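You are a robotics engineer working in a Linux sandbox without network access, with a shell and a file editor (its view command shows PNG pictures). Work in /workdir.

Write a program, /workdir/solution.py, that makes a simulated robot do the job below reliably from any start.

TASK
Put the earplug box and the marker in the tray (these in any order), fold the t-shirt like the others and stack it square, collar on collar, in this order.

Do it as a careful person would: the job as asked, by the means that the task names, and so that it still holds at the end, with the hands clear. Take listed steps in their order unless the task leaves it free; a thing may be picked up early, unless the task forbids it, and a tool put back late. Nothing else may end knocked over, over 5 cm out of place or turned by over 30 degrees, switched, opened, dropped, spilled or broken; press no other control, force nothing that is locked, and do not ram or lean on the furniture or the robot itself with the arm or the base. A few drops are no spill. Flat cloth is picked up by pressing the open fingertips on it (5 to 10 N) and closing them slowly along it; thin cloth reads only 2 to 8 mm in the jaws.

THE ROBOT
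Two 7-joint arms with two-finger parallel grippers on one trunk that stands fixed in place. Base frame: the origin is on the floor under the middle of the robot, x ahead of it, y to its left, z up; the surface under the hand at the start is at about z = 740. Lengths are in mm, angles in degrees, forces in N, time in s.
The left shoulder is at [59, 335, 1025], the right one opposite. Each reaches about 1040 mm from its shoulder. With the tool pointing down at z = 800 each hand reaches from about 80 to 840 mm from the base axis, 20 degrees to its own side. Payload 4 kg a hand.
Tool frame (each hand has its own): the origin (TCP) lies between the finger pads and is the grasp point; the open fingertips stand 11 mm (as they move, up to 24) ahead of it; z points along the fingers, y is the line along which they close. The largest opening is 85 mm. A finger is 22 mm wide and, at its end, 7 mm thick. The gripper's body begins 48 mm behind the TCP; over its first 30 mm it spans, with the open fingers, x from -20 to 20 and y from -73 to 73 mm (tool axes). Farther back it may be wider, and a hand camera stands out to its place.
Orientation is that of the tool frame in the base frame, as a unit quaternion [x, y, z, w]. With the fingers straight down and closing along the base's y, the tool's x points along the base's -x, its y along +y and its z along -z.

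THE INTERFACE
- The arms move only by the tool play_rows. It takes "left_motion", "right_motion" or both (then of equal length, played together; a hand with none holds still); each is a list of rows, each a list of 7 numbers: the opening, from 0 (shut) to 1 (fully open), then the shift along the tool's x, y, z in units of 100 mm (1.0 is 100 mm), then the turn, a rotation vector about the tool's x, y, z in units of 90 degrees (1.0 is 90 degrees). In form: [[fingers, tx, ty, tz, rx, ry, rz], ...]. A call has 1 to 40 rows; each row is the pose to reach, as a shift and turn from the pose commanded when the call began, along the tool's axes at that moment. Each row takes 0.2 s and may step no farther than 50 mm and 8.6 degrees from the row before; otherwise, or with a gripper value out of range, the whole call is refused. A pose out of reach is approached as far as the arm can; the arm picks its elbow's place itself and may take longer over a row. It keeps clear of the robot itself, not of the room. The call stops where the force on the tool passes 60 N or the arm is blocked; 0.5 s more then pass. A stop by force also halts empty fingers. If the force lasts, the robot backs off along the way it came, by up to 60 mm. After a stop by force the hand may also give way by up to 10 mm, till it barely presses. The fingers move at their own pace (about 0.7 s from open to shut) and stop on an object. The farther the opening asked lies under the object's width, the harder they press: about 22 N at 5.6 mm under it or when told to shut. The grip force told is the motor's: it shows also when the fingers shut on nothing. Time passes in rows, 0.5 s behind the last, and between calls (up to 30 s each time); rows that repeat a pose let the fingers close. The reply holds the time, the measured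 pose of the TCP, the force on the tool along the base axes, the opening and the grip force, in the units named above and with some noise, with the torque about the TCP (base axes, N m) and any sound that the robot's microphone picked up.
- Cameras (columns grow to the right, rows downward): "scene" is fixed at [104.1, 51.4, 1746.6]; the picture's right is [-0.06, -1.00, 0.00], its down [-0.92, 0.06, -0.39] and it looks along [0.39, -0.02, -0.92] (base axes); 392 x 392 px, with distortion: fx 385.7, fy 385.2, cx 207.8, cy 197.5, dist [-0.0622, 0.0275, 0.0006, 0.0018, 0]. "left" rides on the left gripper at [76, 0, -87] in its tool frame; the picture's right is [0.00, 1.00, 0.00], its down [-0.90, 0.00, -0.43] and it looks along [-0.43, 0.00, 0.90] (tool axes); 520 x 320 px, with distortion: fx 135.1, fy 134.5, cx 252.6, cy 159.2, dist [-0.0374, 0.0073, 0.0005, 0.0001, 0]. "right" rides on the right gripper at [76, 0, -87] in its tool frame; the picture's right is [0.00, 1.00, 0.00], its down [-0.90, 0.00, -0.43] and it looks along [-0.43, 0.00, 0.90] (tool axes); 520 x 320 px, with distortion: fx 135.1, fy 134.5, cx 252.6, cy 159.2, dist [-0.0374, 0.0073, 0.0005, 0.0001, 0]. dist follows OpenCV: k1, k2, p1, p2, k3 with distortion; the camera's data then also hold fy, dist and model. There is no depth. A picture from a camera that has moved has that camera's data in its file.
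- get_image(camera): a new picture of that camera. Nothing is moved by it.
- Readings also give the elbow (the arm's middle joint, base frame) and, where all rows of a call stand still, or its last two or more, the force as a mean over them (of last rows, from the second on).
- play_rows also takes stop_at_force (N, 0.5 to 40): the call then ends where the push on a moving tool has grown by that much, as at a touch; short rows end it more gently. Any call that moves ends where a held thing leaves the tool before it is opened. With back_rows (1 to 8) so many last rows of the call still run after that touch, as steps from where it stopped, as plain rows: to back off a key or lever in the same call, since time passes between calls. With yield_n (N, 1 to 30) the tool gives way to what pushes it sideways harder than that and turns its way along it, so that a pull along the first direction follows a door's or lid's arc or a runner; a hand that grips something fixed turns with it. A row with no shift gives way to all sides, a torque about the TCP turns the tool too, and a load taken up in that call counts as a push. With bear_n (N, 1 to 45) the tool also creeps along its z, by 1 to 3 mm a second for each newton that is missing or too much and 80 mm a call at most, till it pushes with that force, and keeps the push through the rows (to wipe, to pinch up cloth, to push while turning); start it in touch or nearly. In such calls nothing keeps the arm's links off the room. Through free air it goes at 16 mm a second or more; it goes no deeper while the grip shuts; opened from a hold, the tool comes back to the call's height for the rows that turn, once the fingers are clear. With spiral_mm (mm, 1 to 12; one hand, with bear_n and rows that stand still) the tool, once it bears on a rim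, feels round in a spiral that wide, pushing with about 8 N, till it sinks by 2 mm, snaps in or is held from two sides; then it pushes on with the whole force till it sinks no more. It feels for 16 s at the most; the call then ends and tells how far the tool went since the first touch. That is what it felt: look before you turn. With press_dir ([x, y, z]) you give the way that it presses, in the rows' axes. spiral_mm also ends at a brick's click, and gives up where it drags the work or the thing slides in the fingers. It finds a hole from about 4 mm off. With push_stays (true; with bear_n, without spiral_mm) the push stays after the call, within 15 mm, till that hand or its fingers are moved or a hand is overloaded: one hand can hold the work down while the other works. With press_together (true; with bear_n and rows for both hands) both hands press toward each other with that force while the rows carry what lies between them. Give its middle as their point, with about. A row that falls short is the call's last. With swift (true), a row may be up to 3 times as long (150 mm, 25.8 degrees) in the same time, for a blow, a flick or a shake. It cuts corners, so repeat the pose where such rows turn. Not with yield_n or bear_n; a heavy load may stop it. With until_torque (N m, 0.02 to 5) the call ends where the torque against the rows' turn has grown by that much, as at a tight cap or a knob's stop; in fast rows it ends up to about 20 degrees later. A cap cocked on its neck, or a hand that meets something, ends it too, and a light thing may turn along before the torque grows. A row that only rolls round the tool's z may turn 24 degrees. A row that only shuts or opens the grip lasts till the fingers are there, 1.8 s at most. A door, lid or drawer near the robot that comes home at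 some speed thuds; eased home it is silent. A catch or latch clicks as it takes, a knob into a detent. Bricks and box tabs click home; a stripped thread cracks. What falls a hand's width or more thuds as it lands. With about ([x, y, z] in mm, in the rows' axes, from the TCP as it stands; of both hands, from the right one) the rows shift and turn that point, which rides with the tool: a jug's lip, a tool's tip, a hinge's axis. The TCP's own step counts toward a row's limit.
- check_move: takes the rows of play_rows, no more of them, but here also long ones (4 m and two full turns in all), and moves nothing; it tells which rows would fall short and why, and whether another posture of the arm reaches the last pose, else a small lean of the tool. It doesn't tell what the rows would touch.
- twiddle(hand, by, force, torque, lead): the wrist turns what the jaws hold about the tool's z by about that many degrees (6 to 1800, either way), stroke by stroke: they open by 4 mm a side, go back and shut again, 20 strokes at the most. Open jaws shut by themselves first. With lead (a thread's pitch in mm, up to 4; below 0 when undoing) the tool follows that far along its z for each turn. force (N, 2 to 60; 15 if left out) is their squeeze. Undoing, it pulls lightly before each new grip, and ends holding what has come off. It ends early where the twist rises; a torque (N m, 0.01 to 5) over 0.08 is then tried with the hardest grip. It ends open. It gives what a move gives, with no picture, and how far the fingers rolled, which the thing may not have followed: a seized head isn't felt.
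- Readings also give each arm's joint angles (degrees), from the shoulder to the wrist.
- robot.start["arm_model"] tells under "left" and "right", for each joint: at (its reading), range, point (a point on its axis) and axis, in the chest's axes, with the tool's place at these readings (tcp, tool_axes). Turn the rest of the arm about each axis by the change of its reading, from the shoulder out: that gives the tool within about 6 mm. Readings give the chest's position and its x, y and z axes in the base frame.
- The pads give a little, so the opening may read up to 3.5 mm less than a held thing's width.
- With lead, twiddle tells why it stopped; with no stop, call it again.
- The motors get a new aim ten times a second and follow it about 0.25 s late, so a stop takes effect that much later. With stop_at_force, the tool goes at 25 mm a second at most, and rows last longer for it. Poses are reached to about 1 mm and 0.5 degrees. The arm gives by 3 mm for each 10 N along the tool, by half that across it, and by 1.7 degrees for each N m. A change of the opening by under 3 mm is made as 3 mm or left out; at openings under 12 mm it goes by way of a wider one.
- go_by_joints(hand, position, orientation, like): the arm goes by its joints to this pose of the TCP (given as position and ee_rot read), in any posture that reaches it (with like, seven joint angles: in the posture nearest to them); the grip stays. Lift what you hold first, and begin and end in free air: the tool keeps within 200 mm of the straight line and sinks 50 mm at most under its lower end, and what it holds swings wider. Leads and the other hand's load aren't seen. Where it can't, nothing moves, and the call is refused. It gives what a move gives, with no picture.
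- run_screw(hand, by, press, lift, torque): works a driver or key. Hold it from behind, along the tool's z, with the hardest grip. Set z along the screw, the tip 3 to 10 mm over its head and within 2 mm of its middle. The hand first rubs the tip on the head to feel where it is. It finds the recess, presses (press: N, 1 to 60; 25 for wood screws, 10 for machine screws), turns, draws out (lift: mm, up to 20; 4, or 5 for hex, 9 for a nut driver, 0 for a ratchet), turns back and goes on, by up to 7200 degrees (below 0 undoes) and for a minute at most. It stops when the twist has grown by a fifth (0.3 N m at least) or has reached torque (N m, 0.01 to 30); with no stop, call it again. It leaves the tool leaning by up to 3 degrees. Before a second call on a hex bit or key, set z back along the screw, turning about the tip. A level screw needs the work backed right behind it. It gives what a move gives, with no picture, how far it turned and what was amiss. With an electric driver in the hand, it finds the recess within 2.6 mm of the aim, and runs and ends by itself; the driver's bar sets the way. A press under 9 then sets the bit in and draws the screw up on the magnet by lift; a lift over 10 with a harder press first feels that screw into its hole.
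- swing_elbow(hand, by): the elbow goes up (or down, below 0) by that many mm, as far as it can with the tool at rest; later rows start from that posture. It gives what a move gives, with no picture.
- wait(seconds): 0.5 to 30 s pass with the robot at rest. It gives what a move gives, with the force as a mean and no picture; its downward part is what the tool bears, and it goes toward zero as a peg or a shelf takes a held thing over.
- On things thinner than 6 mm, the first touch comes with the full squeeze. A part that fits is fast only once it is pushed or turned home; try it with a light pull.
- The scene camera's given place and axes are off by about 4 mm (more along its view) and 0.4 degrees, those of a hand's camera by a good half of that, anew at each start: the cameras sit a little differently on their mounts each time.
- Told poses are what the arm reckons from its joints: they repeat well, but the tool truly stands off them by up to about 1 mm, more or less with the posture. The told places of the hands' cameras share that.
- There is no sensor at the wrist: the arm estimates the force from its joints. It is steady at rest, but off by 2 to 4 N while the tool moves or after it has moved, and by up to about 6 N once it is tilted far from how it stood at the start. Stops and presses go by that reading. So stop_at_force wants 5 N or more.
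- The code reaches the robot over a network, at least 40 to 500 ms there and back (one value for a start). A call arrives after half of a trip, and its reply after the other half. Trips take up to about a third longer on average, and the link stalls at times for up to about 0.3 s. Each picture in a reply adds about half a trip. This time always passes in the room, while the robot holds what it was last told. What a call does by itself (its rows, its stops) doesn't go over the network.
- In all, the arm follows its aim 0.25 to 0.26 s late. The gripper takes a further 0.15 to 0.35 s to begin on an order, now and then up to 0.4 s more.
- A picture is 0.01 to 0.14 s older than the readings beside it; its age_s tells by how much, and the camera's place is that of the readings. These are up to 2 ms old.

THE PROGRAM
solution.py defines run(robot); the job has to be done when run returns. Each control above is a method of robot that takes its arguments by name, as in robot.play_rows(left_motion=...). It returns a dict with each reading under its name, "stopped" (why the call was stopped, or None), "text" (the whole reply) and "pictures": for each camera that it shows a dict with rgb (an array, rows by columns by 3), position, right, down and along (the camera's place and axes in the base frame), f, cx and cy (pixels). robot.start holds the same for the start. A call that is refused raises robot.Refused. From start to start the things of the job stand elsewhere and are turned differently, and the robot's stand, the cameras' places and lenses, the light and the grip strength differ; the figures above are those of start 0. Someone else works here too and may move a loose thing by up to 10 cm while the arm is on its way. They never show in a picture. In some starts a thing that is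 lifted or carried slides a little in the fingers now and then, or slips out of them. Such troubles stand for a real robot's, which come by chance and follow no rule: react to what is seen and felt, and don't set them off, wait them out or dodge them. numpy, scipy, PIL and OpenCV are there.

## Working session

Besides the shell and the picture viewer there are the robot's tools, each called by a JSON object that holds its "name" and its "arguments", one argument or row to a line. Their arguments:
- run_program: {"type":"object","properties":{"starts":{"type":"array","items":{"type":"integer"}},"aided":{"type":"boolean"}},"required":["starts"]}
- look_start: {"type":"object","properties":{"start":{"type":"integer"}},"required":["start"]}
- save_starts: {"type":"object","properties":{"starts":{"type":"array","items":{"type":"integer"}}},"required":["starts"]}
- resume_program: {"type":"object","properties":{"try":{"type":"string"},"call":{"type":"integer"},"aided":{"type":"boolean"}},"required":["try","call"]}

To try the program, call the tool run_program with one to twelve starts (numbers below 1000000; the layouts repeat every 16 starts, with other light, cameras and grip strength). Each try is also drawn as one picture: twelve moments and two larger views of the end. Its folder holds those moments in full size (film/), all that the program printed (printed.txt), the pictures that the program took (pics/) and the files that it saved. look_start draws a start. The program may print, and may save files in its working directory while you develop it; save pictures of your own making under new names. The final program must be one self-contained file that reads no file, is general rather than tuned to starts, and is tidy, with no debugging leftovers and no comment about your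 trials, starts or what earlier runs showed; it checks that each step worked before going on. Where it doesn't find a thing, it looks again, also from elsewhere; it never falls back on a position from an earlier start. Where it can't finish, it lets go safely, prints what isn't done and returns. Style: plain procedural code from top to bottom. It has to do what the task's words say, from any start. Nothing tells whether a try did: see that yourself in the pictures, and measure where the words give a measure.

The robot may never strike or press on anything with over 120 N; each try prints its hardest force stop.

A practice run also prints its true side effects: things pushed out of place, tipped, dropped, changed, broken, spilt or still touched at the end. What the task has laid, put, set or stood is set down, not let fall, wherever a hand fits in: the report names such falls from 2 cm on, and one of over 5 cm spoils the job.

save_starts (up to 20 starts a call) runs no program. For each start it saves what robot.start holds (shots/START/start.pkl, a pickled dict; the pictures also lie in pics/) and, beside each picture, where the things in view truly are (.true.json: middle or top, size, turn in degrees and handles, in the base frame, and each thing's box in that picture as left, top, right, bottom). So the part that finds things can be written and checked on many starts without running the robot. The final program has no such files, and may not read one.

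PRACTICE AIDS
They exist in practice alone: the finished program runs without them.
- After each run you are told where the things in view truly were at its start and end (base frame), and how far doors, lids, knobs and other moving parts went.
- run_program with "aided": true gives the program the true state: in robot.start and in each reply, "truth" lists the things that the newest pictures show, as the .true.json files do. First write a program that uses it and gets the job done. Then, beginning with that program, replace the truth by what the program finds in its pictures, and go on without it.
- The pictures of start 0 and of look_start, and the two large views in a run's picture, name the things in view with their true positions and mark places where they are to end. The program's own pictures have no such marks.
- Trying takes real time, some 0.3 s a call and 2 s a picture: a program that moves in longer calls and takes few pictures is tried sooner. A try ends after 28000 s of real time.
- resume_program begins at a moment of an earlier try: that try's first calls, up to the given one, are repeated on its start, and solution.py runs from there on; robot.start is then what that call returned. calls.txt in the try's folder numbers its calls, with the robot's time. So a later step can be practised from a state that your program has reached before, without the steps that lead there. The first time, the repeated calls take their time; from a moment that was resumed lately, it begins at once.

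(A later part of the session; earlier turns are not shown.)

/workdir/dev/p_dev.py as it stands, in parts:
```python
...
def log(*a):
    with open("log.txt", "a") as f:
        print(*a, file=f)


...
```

{"name": "run_program", "arguments": {
  "starts": [200,201,202,203,204,205,206,207,208,210,211,214],
  "aided": true
}}

```text
start 200: the program ran to its end; ended at 191 s after 97 calls; force stops 0; side effects: none; picture: runs/016_start200/film.png
truly, at the start (base frame, mm): earplug box middle [340.0, 40.0, 751.0], turned -85.0 degrees; tray inside top [385.0, 252.0, 744.0], turned -96.0 degrees; marker middle [449.0, 105.0, 749.0], turned -28.0 degrees; red t-shirt middle [694.0, -223.0, 742.0], its own corners (two of the hem, then the upper outer ends) [[370.0, -526.0, 742.0], [292.0, -34.0, 742.0], [816.0, 163.0, 741.0], [931.0, -551.0, 741.0]], the middle of its top edge [1003.0, -173.0, 742.0], 100% lying open; tray middle [385.0, 252.0, 755.0], turned -96.0 degrees
truly, at the end (base frame, mm): earplug box middle [381.0, 222.0, 755.0], turned -6.0 degrees; tray inside top [385.0, 252.0, 744.0], turned -96.0 degrees; marker middle [385.0, 274.0, 753.0], turned 174.0 degrees; red t-shirt middle [634.0, -14.0, 746.0], its own corners (two of the hem, then the upper outer ends) [[290.0, -96.0, 771.0], [306.0, -43.0, 760.0], [824.0, -41.0, 752.0], [785.0, 97.0, 758.0]], the middle of its top edge [941.0, 12.0, 742.0], 52% lying open; tray middle [385.0, 252.0, 755.0], turned -96.0 degrees
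Trying again: a move ended early (out of reach).
Stopped: a move ended early (out of reach).
Not done: the t-shirt is not folded and stacked.

start 201: the program ran to its end; ended at 299 s after 160 calls; force stops 0; side effects: marker was let fall 4 cm into its place; picture: runs/016_start201/film.png
truly, at the start (base frame, mm): earplug box middle [378.0, 101.0, 751.0], turned -36.0 degrees; tray inside top [383.0, 252.0, 744.0], turned -61.0 degrees; marker middle [540.0, 83.0, 749.0], turned 28.0 degrees; red t-shirt middle [694.0, -223.0, 742.0], its own corners (two of the hem, then the upper outer ends) [[370.0, -526.0, 742.0], [292.0, -34.0, 742.0], [816.0, 163.0, 741.0], [931.0, -551.0, 741.0]], the middle of its top edge [1003.0, -173.0, 742.0], 100% lying open; tray middle [383.0, 252.0, 755.0], turned -61.0 degrees
truly, at the end (base frame, mm): red t-shirt middle [559.0, -724.0, 797.0], its own corners (two of the hem, then the upper outer ends) [[477.0, -791.0, 793.0], [590.0, -658.0, 793.0], [656.0, -709.0, 792.0], [669.0, -750.0, 786.0]], the middle of its top edge [771.0, -704.0, 781.0], 26% lying open; tray middle [370.0, 254.0, 755.0], turned -61.0 degrees; folded red t-shirt middle [608.0, -703.0, 769.0], turned -83.0 degrees; folded red t-shirt middle [612.0, -705.0, 750.0], turned -84.0 degrees
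Done.

start 202: the program ran to its end; ended at 383 s after 166 calls; force stops 0; side effects: none; picture: runs/016_start202/film.png
truly, at the start (base frame, mm): earplug box middle [388.0, 90.0, 751.0], turned -55.0 degrees; tray inside top [401.0, 279.0, 744.0], turned -112.0 degrees; marker middle [602.0, 123.0, 749.0], turned -6.0 degrees; red t-shirt middle [694.0, -223.0, 742.0], its own corners (two of the hem, then the upper outer ends) [[370.0, -526.0, 742.0], [292.0, -34.0, 742.0], [816.0, 163.0, 741.0], [931.0, -551.0, 741.0]], the middle of its top edge [1003.0, -173.0, 742.0], 100% lying open; tray middle [401.0, 279.0, 755.0], turned -112.0 degrees
truly, at the end (base frame, mm): earplug box middle [392.0, 258.0, 755.0], turned -21.0 degrees; marker middle [410.0, 310.0, 753.0], turned 158.0 degrees; red t-shirt middle [617.0, -702.0, 791.0], its own corners (two of the hem, then the upper outer ends) [[761.0, -641.0, 787.0], [760.0, -705.0, 781.0], [656.0, -743.0, 788.0], [691.0, -759.0, 807.0]], the middle of its top edge [798.0, -672.0, 781.0], 28% lying open; tray middle [402.0, 283.0, 755.0], turned -112.0 degrees; folded red t-shirt middle [642.0, -701.0, 769.0], turned -82.0 degrees; folded red t-shirt middle [648.0, -700.0, 750.0], turned -83.0 degrees
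Trying again: the tray was lost from sight.
Done.

start 203: the program ran to its end; ended at 327 s after 166 calls; force stops 0; side effects: none; picture: runs/016_start203/film.png
truly, at the start (base frame, mm): earplug box middle [385.0, 140.0, 751.0], turned -76.0 degrees; tray inside top [433.0, 269.0, 744.0], turned -68.0 degrees; marker middle [485.0, 65.0, 749.0], turned -8.0 degrees; red t-shirt middle [694.0, -223.0, 742.0], its own corners (two of the hem, then the upper outer ends) [[370.0, -526.0, 742.0], [292.0, -34.0, 742.0], [816.0, 163.0, 741.0], [931.0, -551.0, 741.0]], the middle of its top edge [1003.0, -173.0, 742.0], 100% lying open; tray middle [433.0, 269.0, 755.0], turned -68.0 degrees
truly, at the end (base frame, mm): earplug box middle [439.0, 249.0, 755.0], turned -158.0 degrees; tray inside top [433.0, 269.0, 744.0], turned -67.0 degrees; marker middle [418.0, 295.0, 753.0], turned 23.0 degrees; red t-shirt middle [656.0, -760.0, 792.0], its own corners (two of the hem, then the upper outer ends) [[810.0, -731.0, 786.0], [785.0, -744.0, 781.0], [693.0, -806.0, 794.0], [728.0, -837.0, 805.0]], the middle of its top edge [836.0, -739.0, 781.0], 27% lying open; tray middle [433.0, 269.0, 755.0], turned -67.0 degrees; folded red t-shirt middle [676.0, -745.0, 769.0], turned -87.0 degrees; folded red t-shirt middle [675.0, -746.0, 750.0], turned -88.0 degrees
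Done.

start 204: the program ran to its end; ended at 398 s after 166 calls; force stops 0; side effects: none; picture: runs/016_start204/film.png
truly, at the start (base frame, mm): earplug box middle [346.0, 16.0, 751.0], turned -36.0 degrees; tray inside top [421.0, 264.0, 744.0], turned -73.0 degrees; marker middle [546.0, 116.0, 749.0], turned 9.0 degrees; red t-shirt middle [694.0, -223.0, 742.0], its own corners (two of the hem, then the upper outer ends) [[370.0, -526.0, 742.0], [292.0, -34.0, 742.0], [816.0, 163.0, 741.0], [931.0, -551.0, 741.0]], the middle of its top edge [1003.0, -173.0, 742.0], 100% lying open; tray middle [421.0, 264.0, 755.0], turned -73.0 degrees
truly, at the end (base frame, mm): earplug box middle [430.0, 235.0, 755.0], turned 16.0 degrees; marker middle [415.0, 284.0, 753.0], turned 17.0 degrees; red t-shirt middle [610.0, -712.0, 795.0], its own corners (two of the hem, then the upper outer ends) [[781.0, -682.0, 784.0], [755.0, -740.0, 780.0], [609.0, -735.0, 795.0], [667.0, -788.0, 800.0]], the middle of its top edge [788.0, -691.0, 785.0], 23% lying open; tray middle [421.0, 265.0, 755.0], turned -73.0 degrees; folded red t-shirt middle [655.0, -716.0, 769.0], turned -86.0 degrees; folded red t-shirt middle [658.0, -717.0, 750.0], turned -86.0 degrees
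Done.

start 205: the program ran to its end; ended at 307 s after 158 calls; force stops 0; side effects: none; picture: runs/016_start205/film.png
truly, at the start (base frame, mm): earplug box middle [373.0, 141.0, 751.0], turned -89.0 degrees; tray inside top [438.0, 282.0, 744.0], turned -61.0 degrees; marker middle [540.0, 50.0, 749.0], turned 16.0 degrees; red t-shirt middle [694.0, -223.0, 742.0], its own corners (two of the hem, then the upper outer ends) [[370.0, -526.0, 742.0], [292.0, -34.0, 742.0], [816.0, 163.0, 741.0], [931.0, -551.0, 741.0]], the middle of its top edge [1003.0, -173.0, 742.0], 100% lying open; tray middle [438.0, 282.0, 755.0], turned -61.0 degrees
truly, at the end (base frame, mm): earplug box middle [455.0, 259.0, 755.0], turned 30.0 degrees; tray inside top [438.0, 282.0, 744.0], turned -61.0 degrees; marker middle [426.0, 297.0, 753.0], turned 29.0 degrees; red t-shirt middle [632.0, -735.0, 793.0], its own corners (two of the hem, then the upper outer ends) [[783.0, -709.0, 788.0], [746.0, -722.0, 781.0], [624.0, -799.0, 792.0], [703.0, -788.0, 793.0]], the middle of its top edge [822.0, -748.0, 781.0], 27% lying open; tray middle [438.0, 282.0, 755.0], turned -61.0 degrees; folded red t-shirt middle [660.0, -724.0, 769.0], turned -85.0 degrees; folded red t-shirt middle [661.0, -725.0, 750.0], turned -87.0 degrees
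Done.

start 206: the program ran to its end; ended at 314 s after 158 calls; force stops 0; side effects: none; picture: runs/016_start206/film.png
truly, at the start (base frame, mm): earplug box middle [389.0, 124.0, 751.0], turned -33.0 degrees; tray inside top [451.0, 271.0, 744.0], turned -92.0 degrees; marker middle [528.0, 104.0, 749.0], turned 11.0 degrees; red t-shirt middle [694.0, -223.0, 742.0], its own corners (two of the hem, then the upper outer ends) [[370.0, -526.0, 742.0], [292.0, -34.0, 742.0], [816.0, 163.0, 741.0], [931.0, -551.0, 741.0]], the middle of its top edge [1003.0, -173.0, 742.0], 100% lying open; tray middle [451.0, 271.0, 755.0], turned -92.0 degrees
truly, at the end (base frame, mm): earplug box middle [450.0, 241.0, 755.0], turned -2.0 degrees; tray inside top [451.0, 271.0, 744.0], turned -92.0 degrees; marker middle [451.0, 292.0, 753.0], turned -1.0 degrees; red t-shirt middle [614.0, -730.0, 791.0], its own corners (two of the hem, then the upper outer ends) [[764.0, -677.0, 796.0], [754.0, -734.0, 781.0], [638.0, -801.0, 797.0], [678.0, -806.0, 801.0]], the middle of its top edge [798.0, -709.0, 781.0], 28% lying open; tray middle [451.0, 271.0, 755.0], turned -92.0 degrees; folded red t-shirt middle [639.0, -720.0, 769.0], turned -84.0 degrees
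Done.

start 207: the program ran to its end; ended at 371 s after 165 calls; force stops 0; side effects: none; picture: runs/016_start207/film.png
truly, at the start (base frame, mm): earplug box middle [362.0, 144.0, 751.0], turned -46.0 degrees; tray inside top [405.0, 270.0, 744.0], turned -106.0 degrees; marker middle [475.0, 45.0, 749.0], turned -6.0 degrees; red t-shirt middle [694.0, -223.0, 742.0], its own corners (two of the hem, then the upper outer ends) [[370.0, -526.0, 742.0], [292.0, -35.0, 742.0], [817.0, 163.0, 741.0], [930.0, -552.0, 741.0]], the middle of its top edge [1003.0, -174.0, 742.0], 100% lying open; tray middle [405.0, 270.0, 755.0], turned -106.0 degrees
truly, at the end (base frame, mm): earplug box middle [396.0, 242.0, 755.0], turned -16.0 degrees; tray inside top [405.0, 270.0, 744.0], turned -106.0 degrees; marker middle [408.0, 290.0, 753.0], turned -16.0 degrees; red t-shirt middle [619.0, -759.0, 791.0], its own corners (two of the hem, then the upper outer ends) [[764.0, -701.0, 788.0], [755.0, -758.0, 781.0], [644.0, -846.0, 797.0], [692.0, -826.0, 806.0]], the middle of its top edge [794.0, -697.0, 781.0], 29% lying open; tray middle [405.0, 270.0, 755.0], turned -106.0 degrees; folded red t-shirt middle [641.0, -739.0, 769.0], turned -79.0 degrees; folded red t-shirt middle [645.0, -739.0, 750.0], turned -81.0 degrees
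Done.

start 208: the program ran to its end; ended at 363 s after 165 calls; force stops 0; side effects: none; picture: runs/016_start208/film.png
truly, at the start (base frame, mm): earplug box middle [374.0, 43.0, 751.0], turned -43.0 degrees; tray inside top [455.0, 256.0, 744.0], turned -96.0 degrees; marker middle [580.0, 36.0, 749.0], turned 4.0 degrees; red t-shirt middle [744.0, -223.0, 742.0], its own corners (two of the hem, then the upper outer ends) [[420.0, -526.0, 742.0], [342.0, -35.0, 742.0], [867.0, 163.0, 741.0], [980.0, -552.0, 741.0]], the middle of its top edge [1053.0, -174.0, 742.0], 100% lying open; tray middle [455.0, 256.0, 755.0], turned -96.0 degrees
truly, at the end (base frame, mm): earplug box middle [453.0, 229.0, 755.0], turned -6.0 degrees; tray inside top [456.0, 256.0, 744.0], turned -96.0 degrees; marker middle [456.0, 280.0, 753.0], turned -6.0 degrees; red t-shirt middle [691.0, -736.0, 792.0], its own corners (two of the hem, then the upper outer ends) [[837.0, -682.0, 785.0], [832.0, -740.0, 781.0], [724.0, -830.0, 791.0], [758.0, -823.0, 798.0]], the middle of its top edge [872.0, -690.0, 781.0], 28% lying open; tray middle [456.0, 256.0, 755.0], turned -96.0 degrees; folded red t-shirt middle [709.0, -721.0, 769.0], turned -83.0 degrees
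Done.

start 210: the program ran to its end; ended at 340 s after 165 calls; force stops 0; side effects: none; picture: runs/016_start210/film.png
truly, at the start (base frame, mm): earplug box middle [350.0, 156.0, 751.0], turned -76.0 degrees; tray inside top [486.0, 351.0, 744.0], turned -103.0 degrees; marker middle [520.0, 221.0, 749.0], turned 3.0 degrees; red t-shirt middle [694.0, -173.0, 742.0], its own corners (two of the hem, then the upper outer ends) [[370.0, -476.0, 742.0], [292.0, 15.0, 742.0], [817.0, 213.0, 741.0], [930.0, -502.0, 741.0]], the middle of its top edge [1003.0, -124.0, 742.0], 100% lying open; tray middle [486.0, 351.0, 755.0], turned -103.0 degrees
truly, at the end (base frame, mm): earplug box middle [481.0, 321.0, 755.0], turned -13.0 degrees; tray inside top [486.0, 351.0, 744.0], turned -103.0 degrees; marker middle [488.0, 375.0, 753.0], turned -13.0 degrees; red t-shirt middle [626.0, -680.0, 791.0], its own corners (two of the hem, then the upper outer ends) [[763.0, -590.0, 791.0], [775.0, -664.0, 781.0], [670.0, -778.0, 797.0], [706.0, -741.0, 804.0]], the middle of its top edge [792.0, -604.0, 781.0], 28% lying open; tray middle [486.0, 351.0, 755.0], turned -103.0 degrees; folded red t-shirt middle [641.0, -674.0, 769.0], turned -74.0 degrees; folded red t-shirt middle [647.0, -673.0, 750.0], turned -75.0 degrees
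Done.

start 211: the program ran to its end; ended at 330 s after 165 calls; force stops 0; side effects: none; picture: runs/016_start211/film.png
truly, at the start (base frame, mm): earplug box middle [377.0, 119.0, 751.0], turned -53.0 degrees; tray inside top [415.0, 249.0, 744.0], turned -74.0 degrees; marker middle [510.0, 137.0, 749.0], turned -3.0 degrees; red t-shirt middle [694.0, -223.0, 742.0], its own corners (two of the hem, then the upper outer ends) [[370.0, -526.0, 742.0], [292.0, -34.0, 742.0], [816.0, 163.0, 741.0], [931.0, -551.0, 741.0]], the middle of its top edge [1003.0, -173.0, 742.0], 100% lying open; tray middle [415.0, 249.0, 755.0], turned -74.0 degrees
truly, at the end (base frame, mm): earplug box middle [423.0, 222.0, 755.0], turned 16.0 degrees; tray inside top [415.0, 249.0, 744.0], turned -74.0 degrees; marker middle [407.0, 272.0, 753.0], turned 18.0 degrees; red t-shirt middle [557.0, -766.0, 803.0], its own corners (two of the hem, then the upper outer ends) [[786.0, -678.0, 781.0], [789.0, -757.0, 781.0], [508.0, -847.0, 832.0], [565.0, -808.0, 810.0]], the middle of its top edge [533.0, -796.0, 781.0], 26% lying open; tray middle [415.0, 249.0, 755.0], turned -74.0 degrees; folded red t-shirt middle [662.0, -724.0, 769.0], turned -84.0 degrees; folded red t-shirt middle [662.0, -726.0, 750.0], turned -85.0 degrees
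Done.

start 214: the program ran to its end; ended at 361 s after 183 calls; force stops 0; side effects: none; picture: runs/016_start214/film.png
truly, at the start (base frame, mm): earplug box middle [352.0, 100.0, 751.0], turned -91.0 degrees; tray inside top [386.0, 297.0, 744.0], turned -77.0 degrees; marker middle [457.0, 96.0, 749.0], turned -16.0 degrees; red t-shirt middle [694.0, -173.0, 742.0], its own corners (two of the hem, then the upper outer ends) [[370.0, -476.0, 742.0], [292.0, 15.0, 742.0], [817.0, 213.0, 741.0], [930.0, -502.0, 741.0]], the middle of its top edge [1003.0, -124.0, 742.0], 100% lying open; tray middle [386.0, 297.0, 755.0], turned -77.0 degrees
truly, at the end (base frame, mm): earplug box middle [388.0, 277.0, 755.0], turned -168.0 degrees; tray inside top [387.0, 294.0, 744.0], turned -77.0 degrees; marker middle [374.0, 334.0, 753.0], turned 13.0 degrees; red t-shirt middle [598.0, -665.0, 793.0], its own corners (two of the hem, then the upper outer ends) [[747.0, -610.0, 792.0], [732.0, -645.0, 781.0], [686.0, -699.0, 795.0], [671.0, -735.0, 805.0]], the middle of its top edge [771.0, -627.0, 783.0], 27% lying open; tray middle [387.0, 294.0, 755.0], turned -77.0 degrees; folded red t-shirt middle [615.0, -652.0, 769.0], turned -79.0 degrees; folded red t-shirt middle [620.0, -652.0, 750.0], turned -81.0 degrees
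Trying again: the earplug box was lost from sight.
Trying again: the earplug box was lost from sight.
Done.
```

```bash
cd /workdir; cat > dev/summ.sh <<'E'
#!/bin/bash
for d in $(ls -d /workdir/runs/$1_* | sort -V); do echo "=== $(head -1 $d/log.txt | cut -c7- | tr -d "'{}") wall $(grep ^wall $d/log.txt | cut -c6-9)"; grep -E "NOTE pinch|NOTE no edge" $d/log.txt | sed 's/   NOTE pinch //; s/[{}()'"'"',]//g; s/left: /L/g; s/right: /R/g; s/\.0\b//g' | cut -c1-120 | tr '\n' ';'; echo; grep -E "!!|stopped" $d/log.txt | grep -v "as much as was asked" | cut -c1-230 | head -4; grep -E "survey_right top" $d/log.txt | awk '{printf "%d ", $4}'; grep -E "NOTE (strip|packet)" $d/log.txt | python3 -c "
import sys,re
for l in sys.stdin: print(re.sub(r'\s+',' ',re.sub(r'(\d)\.\d*',r'\1',l.replace('np.float64','').replace('NOTE',''))),end='')
print()"; done
E
chmod +x dev/summ.sh; dev/summ.sh 016; python3 dev/frame.py 016 4 laid_ 0 790 1.15
```

```text
=== 200  wall 1522
Lsleeve 2 [15 1] Rside 2.4 [-0 4];Rside 5.6 [0 -0];Lside 6 [-0 -0];Rsleeve 2.7 [4 -7];
746 746 762 762 764  strip [277 -74 8] {'left': (124), 'right': (-130)} [134 137] 
=== 201 packet: bite: 30, z1: 17, stroke1: 50 wall 2679
Lsleeve 2.7 [4 3] Rside 5.3 [0 -3];Lside 5.3 [0 -4];Rsleeve 3.4 [10 13];Lhem 6.8 [6 -0] Rhem 8 [4 0];Lpacket 7.2 [-0 2];Rpacket 5.3 [0 -9];
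746 746 764 764 768 785 785 785 785 785 837 837 837  strip [302 -72 4] {'left': (131), 'right': (-133)} [134 143]  packet [577 -55 4] [150 149] -181 184 
=== 202 z3: 12, arc: 0.55 wall 3503
Lsleeve 1.7 [2 2] Rside 5.9 [0 -1];Lsleeve 2.3 [3 -5];Lside 5.6 [-0 -1];Rsleeve 2 [4 -8];Lhem 6.3 [6 0] Rhem 8.2 [4 -0];Lpacket 6.3 [-0 9];Rpacket 6.9 [0 0];
746 746 763 763 763 780 780 780 780 780 818 817 817  strip [291 -73 9] {'left': (134), 'right': (-126)} [136 141]  packet [561 -38 10] [149 139] -182 189 
=== 203 packet: bite: 30, most: 10, z3: 12, at_cuff: 30 wall 3018
Lsleeve 2.4 [0 -1] Rside 4.1 [0 -1];Lside 5.6 [-0 -6];Rsleeve 2.4 [-3 -5];Lhem 8.8 [6 0] Rhem 6.8 [5 -0];Lpacket 8 [0 1];Rpacket 6.5 [0 0];
746 746 764 764 775 780 780 780 780 780 780 820 819 819  strip [289 -64 9 ] {'left': (126), 'right': (-128)} [132 140]  packet [566 -17 5 ] [143 135] -180 188 
=== 204 smooth: ((0, 60, 90, 19), (-90, 0, 180, 19)), z1: 17, stroke1: 50, z2: 14 wall 3675
Lsleeve 2.4 [2 1] Rside 3.5 [0 -2];Lside 4.8 [-0 -6];Rsleeve 4 [3 -11];Lhem 4 [11 -0] Rhem 4.5 [6 -0];Lpacket 6.7 [-0 3];Rpacket 8.3 [-1 -4];
746 746 761 761 763 785 785 785 785 785 842 840 840  strip [286 -59 8] {'left': (127), 'right': (-127)} [132 138]  packet [578 -17 9] [142 131] -178 187 
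=== 205 waist: 124, at_cuff: 30, z1: 17, stroke1: 50 wall 2934
Lsleeve 2 [-3 5] Rside 5.2 [-0 5];Lside 5.2 [0 7];Rsleeve 2 [4 6];Lhem 6.8 [12 -0] Rhem 7.5 [11 -0];Lpacket 8.1 [0 12];Rpacket 6.4 [0 3];
746 746 761 761 764 783 783 783 783 783 820 821 821  strip [289 -69 7] {'left': (125), 'right': (-124)} [128 148]  packet [562 -41 7] [141 146] -181 186 
=== 206 skew: 14, arc: 0.55, sleeve: bite: 26 wall 3034
Lsleeve 2 [4 -1] Rside 3.2 [0 -3];Lside 4.9 [-0 -6];Rsleeve 2 [2 -14];Lhem 8.1 [8 -0] Rhem 6.4 [2 -0];Lpacket 8.7 [0 5];Rpacket 8.1 [-0 -4];
746 746 762 762 765 783 783 783 783 783 816 817 816  strip [288 -68 9] {'left': (131), 'right': (-127)} [135 140]  packet [555 -27 9] [142 135] -180 190 
=== 207 stretch: 9, sleeve: bite: 26, spread: 5 wall 3407
Lsleeve 2.1 [1 2] Rside 5.2 [0 -3];Lside 4 [-0 -3];Rsleeve 2.1 [4 -9];Lhem 6.7 [11 -1] Rhem 7.6 [1 -0];Lpacket 8 [0 6];Rpacket 8 [-1 -8];
746 746 765 765 768 780 780 780 780 780 780 815 815 815  strip [287 -74 9] {'left': (134), 'right': (-127)} [136 152]  packet [577 -19 1] [149 146] -180 193 
=== 208 nu: 18, fu: 65, cuff_in: -2 wall 3507
Lsleeve 2.2 [-0 3] Rside 5.8 [0 -4];Lside 4.7 [-0 -5];Rsleeve 2.2 [1 -10];Lhem 6.8 [1 -0] Rhem 7.6 [-6 0];Lpacket 8.3 [0 18];Rpacket 6.8 [-2 11];
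746 746 761 761 765 778 778 778 778 777 777 819 819 819  strip [348 -75 9] {'left': (133), 'right': (-125)} [135 139]  packet [616 -43 8] [144 147] -180 187 
=== 210 pull: 10, over: 12, cuff_in: 14 wall 3272
Lsleeve 1.7 [4 2] Rside 5.4 [0 -1];Lsleeve 2 [3 -9];Lside 5.4 [-0 -0];Rsleeve 2.4 [5 -10];Lhem 6.8 [14 -0] Rhem 8.5 [10 -1];Lpacket 6.8 [0 11];Rpacket 8.2 [0 1];
746 746 760 760 762 781 781 781 781 781 817 817 817  strip [291 -46 9] {'left': (132), 'right': (-128)} [135 143]  packet [573 -5 7] [146 141] -180 186 
=== 211 packet: bite: 34, most: 0, hem: most: 0, sleeve: most: 0 wall 2981
Lsleeve 2.7 [5 1] Rside 4.2 [0 -4];Lside 5.3 [0 -10];Rsleeve 1.5 [15 -9];Rsleeve 3 [12 6];Lhem 4.9 [12 0] Rhem 7.2 [14 -1];Lpacket 6.8 [0 14];Rpacket 7.2 [0 7];
746 746 761 761 766 783 783 783 783 783 869 866 866  strip [284 -63 7] {'left': (131), 'right': (-129)} [135 143]  packet [559 -29 8] [147 143] -181 191 
=== 214 bow: 35, stretch: 0, hem: bite: 30 wall 3634
Lsleeve 1.6 [7 1] Rside 5.1 [-0 0];Lsleeve 1.9 [4 -10];Lside 5.1 [-0 -4];Rsleeve 1.9 [5 -11];Rsleeve 1.9 [5 -2];Lhem 5.1 [11 -0] Rhem 6.1 [7 -1];Lpacket 6.7 [0 7];Rpacket 8 [-0 -1];
746 746 760 760 764 780 780 780 780 780 820 820 820  strip [290 -49 9] {'left': (128), 'right': (-125)} [134 140]  packet [560 -4 7] [144 138] -180 185 
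```

View /tmp/s.png

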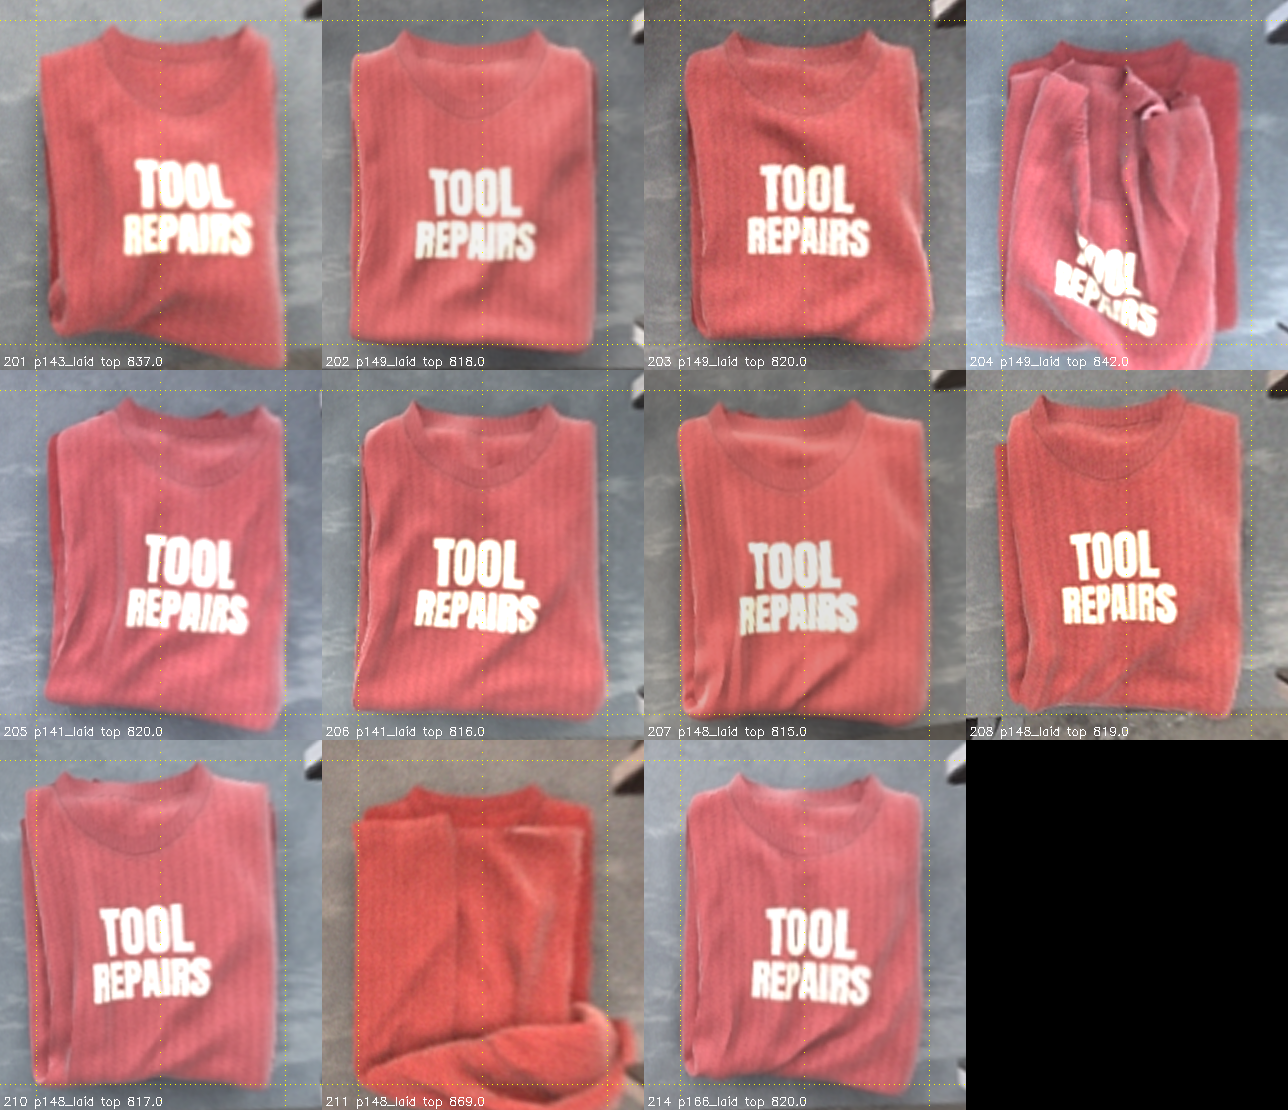

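```bash
cd /workdir; ls; ls dev; wc -l dev/p_*.py; cat dev/p_head.py dev/p_move.py
```

```text
dev
pics
runs
shots
solution.py
start0
build.sh
e1.py
e2.py
e3.py
e4.py
e5.py
e6.py
e7.py
fake.py
folds2.py
frame.py
grid.py
half2.py
kin.py
lib0.py
lib1.py
lib2.py
p_cloth.py
p_dev.py
p_head.py
p_move.py
p_see.py
p_things.py
show.py
summ.sh
t1.py
v1.py
v2.py
v_dry.py
vis.py
  351 dev/p_cloth.py
  132 dev/p_dev.py
   79 dev/p_head.py
  131 dev/p_move.py
  121 dev/p_see.py
  115 dev/p_things.py
  929 total
"""Puts the earplug box and the marker in the tray, then folds the t-shirt and stacks it on the pile.

Lengths are in mm and angles in degrees, in the base frame. A pose is (x, y, heading). In a garment's
own frame, u runs from the hem toward the collar and v to the left.
"""
import cv2
import numpy as np
from scipy.optimize import minimize
from scipy.spatial.transform import Rotation as Rot

HANDS = ("left", "right")
SHOULDER = {"left": np.array([59.0, 335.0, 1025.0]), "right": np.array([59.0, -335.0, 1025.0])}
UPPER_ARM, FOREARM = 420.8, 314.4
TIP = 23.0  # the shut fingertips stand this far ahead of the TCP
WRIST = 309.5 + TIP  # and this far ahead of the wrist's centre
TABLE = 740.0
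PILE_TOP = TABLE + 39

HEM, NECK = 249.0, 680.0  # half the hem's width, and from the hem to the neck
HALF, WAIST = 142.0, 131.0  # half the width with the sides folded in: at the shoulders, and at the hem, which ends hidden
CUFF_LOW, CUFF_TOP, SHOULDER_TIP = np.array([(397.0, 298.0), (535.0, 385.0), (648.0, 212.0)])
OPEN_SIDE = [(0, HEM), (420, HEM), CUFF_LOW, CUFF_TOP, SHOULDER_TIP, (700, 75), (NECK, 30)]
FOLDED_SIDE = [(0, WAIST), (673, HALF), (700, 75), (NECK, 30)]
PACKET_SIDE = [(-180, HALF), (153, HALF), (180, 75), (160, 30)]
PILE_SIDE = [(-179, 138), (146, 138), (168, 78), (152, 35)]


def rectangle(length, width):
    return np.array([(-1, -1), (1, -1), (1, 1), (-1, 1)]) * (length / 2, width / 2)


def garment(left, right):
    return np.array([(u, -v) for u, v in right] + [(u, v) for u, v in left[::-1]], float)


# name: colour, outline, lowest and highest z of that outline
MODELS = {
    "earplug box": ("pink", rectangle(55, 40), TABLE, TABLE + 22),
    "marker": ("bright", rectangle(120, 15), TABLE + 7, TABLE + 11),
    "tray": ("blue", rectangle(160, 110), TABLE + 26, TABLE + 30),
    "flat shirt": ("red", garment(OPEN_SIDE, OPEN_SIDE), TABLE + 2, TABLE + 2),
    "shirt with one side folded": ("red", garment(FOLDED_SIDE, OPEN_SIDE), TABLE + 3, TABLE + 3),
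    "shirt with both sides folded": ("red", garment(FOLDED_SIDE, FOLDED_SIDE), TABLE + 6, TABLE + 6),
    "folded shirt": ("red", garment(PACKET_SIDE, PACKET_SIDE), TABLE + 12, TABLE + 12),
    "pile": ("red", garment(PILE_SIDE, PILE_SIDE), TABLE + 30, TABLE + 30),
    "pile with the shirt": ("red", garment(PACKET_SIDE, PACKET_SIDE), TABLE + 45, TABLE + 45),
}
S = {}  # the robot, its last reply and the openings last asked for


class Trouble(Exception):
    """A step did not work out."""


def unit(angle):
    return np.array([np.cos(np.radians(angle)), np.sin(np.radians(angle))])


def heading(vector):
    return float(np.degrees(np.arctan2(vector[1], vector[0])))


def wrap(angle, centre=0.0, period=360.0):
    return (angle - centre + period / 2) % period - period / 2 + centre


def place(pose, points):
    """Points given as (u, v) in the frame of the pose, in the base frame."""
    return np.asarray(pose[:2]) + np.asarray(points) @ np.array([unit(pose[2]), unit(pose[2] + 90)])


def fold_line(along):
    return np.interp(along, (0, NECK), (P["waist"], HALF))


def local(pose, points):
    return (np.asarray(points) - pose[:2]) @ np.array([unit(pose[2]), unit(pose[2] + 90)]).T


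# ---------------------------------------------------------------- moving

def state(xy, z, head, lean=(0.0, 0.0), opening=0.0):
    """A hand's state: where its shut fingertips are, the heading of its camera's side, its lean and its opening."""
    return np.array([xy[0], xy[1], z, head, lean[0], lean[1], opening], float)


def changed(s, shift=(0.0, 0.0), rise=0.0, z=None, lean=None, opening=None):
    return state(s[:2] + shift, s[2] + rise if z is None else z, s[3], s[4:6] if lean is None else lean,
                 s[6] if opening is None else opening)


def rotation(s):
    swing = Rot.from_rotvec(np.radians([s[5], -s[4], 0.0]))
    return swing * Rot.from_euler("z", s[3], degrees=True) * Rot.from_quat([1, 0, 0, 0])


def pointing(s):
    return rotation(s).apply([0, 0, 1])


def now(hand):
    turn = Rot.from_quat(S["last"][hand + "_ee_rot"])
    z = turn.apply([0, 0, 1])
    lean = np.degrees(np.arccos(np.clip(-z[2], -1, 1))) * unit(heading(z))
    x = (Rot.from_rotvec(np.radians([lean[1], -lean[0], 0.0])).inv() * turn).apply([1, 0, 0])
    tip = S["last"][hand + "_position"] + TIP * z
    return state(tip, tip[2], wrap(heading(x), -50 if hand == "left" else 50), lean, S["opening"][hand])


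def width(hand):
    return S["last"][hand + "_gripper_width"]


def in_reach(hand, s, toward=None, span=724.0):
    """The state, leaned just enough (away from the shoulder, or toward a heading) for the arm to reach it."""
    s = np.array(s, float)
    way = unit(heading(s[:2] - SHOULDER[hand][:2]) if toward is None else toward)
    while np.linalg.norm(s[4:6]) < 80:
        arm = s[:3] - WRIST * pointing(s) - SHOULDER[hand]
        length = np.linalg.norm(arm)
        if length <= span:
            arm /= length
            down = arm[2] * arm - [0, 0, 1]
            cosine = min(1.0, (FOREARM ** 2 + length ** 2 - UPPER_ARM ** 2) / (2 * FOREARM * length))
            forearm = cosine * arm + np.sqrt(1 - cosine ** 2) * down / np.linalg.norm(down)
            if forearm @ pointing(s) > np.cos(np.radians(102)):
                break
        s[4:6] += 0.5 * way
    return s


def in_steps(ways, step):
    """The hands' lists of states, filled in so that the hands pass them together and no step is too long."""
    last, rows = {hand: now(hand) for hand in ways}, {hand: [] for hand in ways}
    for k in range(max(len(way) for way in ways.values())):
        goal = {hand: way[min(k, len(way) - 1)] for hand, way in ways.items()}
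        count = 1
        for hand in ways:
            change = goal[hand] - last[hand]
            roll, swing = abs(change[3]), np.linalg.norm(change[4:6])
            turn = np.hypot(roll, swing) + 0.3 * min(roll, swing)
            count = max(count, int(np.ceil(np.linalg.norm(change[:3]) / step)), int(np.ceil(turn / 8.2)))
        for hand in ways:
            rows[hand] += list(np.linspace(last[hand], goal[hand], count + 1)[1:])
        last = goal
    return rows


def move(ways, step=45.0, **options):
    """Takes each hand through its list of states. True if they got there, False after a touch that was asked for."""
    rows = in_steps({hand: [in_reach(hand, s) for s in way] for hand, way in in_steps(ways, step).items()}, 46.0)
    for first in range(0, max(len(way) for way in rows.values()), 40):
        parts, motions = {hand: way[first:first + 40] for hand, way in rows.items()}, {}
        for hand, part in parts.items():
            back = Rot.from_quat(S["last"][hand + "_ee_rot"]).inv()
            motions[hand + "_motion"] = [
                [float(np.clip(s[6] / 85, 0, 1)),
                 *(back.apply(s[:3] - TIP * pointing(s) - S["last"][hand + "_position"]) / 100).tolist(),
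                 *((back * rotation(s)).as_rotvec() / (np.pi / 2)).tolist()] for s in part]
        try:
            S["last"] = S["robot"].play_rows(**motions, **options)
        except S["robot"].Refused as refusal:
            raise Trouble(f"a move was refused ({refusal})")
        S["opening"].update({hand: part[-1][6] for hand, part in parts.items()})
        if S["last"]["stopped"] and "stop_at_force" in options:
            return False
        if S["last"]["stopped"] or any(np.linalg.norm(now(hand)[:3] - part[-1][:3]) > 20 for hand, part in parts.items()):
            raise Trouble(f"a move ended early ({S['last']['stopped'] or 'out of reach'})")
    return True


def travel(goals, height=880.0):
    """Takes the hands to their states by way of a safe height."""
    ways = {}
    for hand, goal in goals.items():
        here = now(hand)
        ways[hand] = [changed(here, z=max(here[2], height)), changed(goal, z=max(goal[2], height)), goal]
    move(ways)


def raise_elbow(hand):
    """Swings the elbow back to its highest place if it has sunk to the side, where it might meet the room."""
    here = now(hand)
    arm = here[:3] - WRIST * pointing(here) - SHOULDER[hand]
    length = np.linalg.norm(arm)
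    spread = np.arccos(min(1.0, (UPPER_ARM ** 2 + length ** 2 - FOREARM ** 2) / (2 * UPPER_ARM * length)))
    sunk = SHOULDER[hand][2] + UPPER_ARM * np.sin(np.arcsin(arm[2] / length) + spread) - S["last"][hand + "_elbow"][2]
    if sunk > 25:
        try:
            S["last"] = S["robot"].swing_elbow(hand=hand, by=float(sunk))
        except S["robot"].Refused as refusal:
            raise Trouble(f"the elbow could not be raised ({refusal})")


def park_left():
    """Takes the left hand out of the way, with its elbow kept up."""
    raise_elbow("left")
    travel({"left": state((400, 270), 930, -20, opening=85)})


def let_go():
    """Sets down what the hands hold, opens them and lifts them clear."""
    holding = [hand for hand in HANDS if S["opening"][hand] < width(hand) - 1]
    if holding:
        move({hand: [changed(now(hand), z=min(now(hand)[2], PILE_TOP + 40))] for hand in holding}, step=25)
        move({hand: [changed(now(hand), z=TABLE + 6)] for hand in holding}, stop_at_force=8)
        move({hand: [changed(now(hand), opening=min(85, width(hand) + 12))] for hand in holding})
    move({hand: [changed(now(hand), z=max(now(hand)[2], 900))] for hand in HANDS}, step=30)
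```

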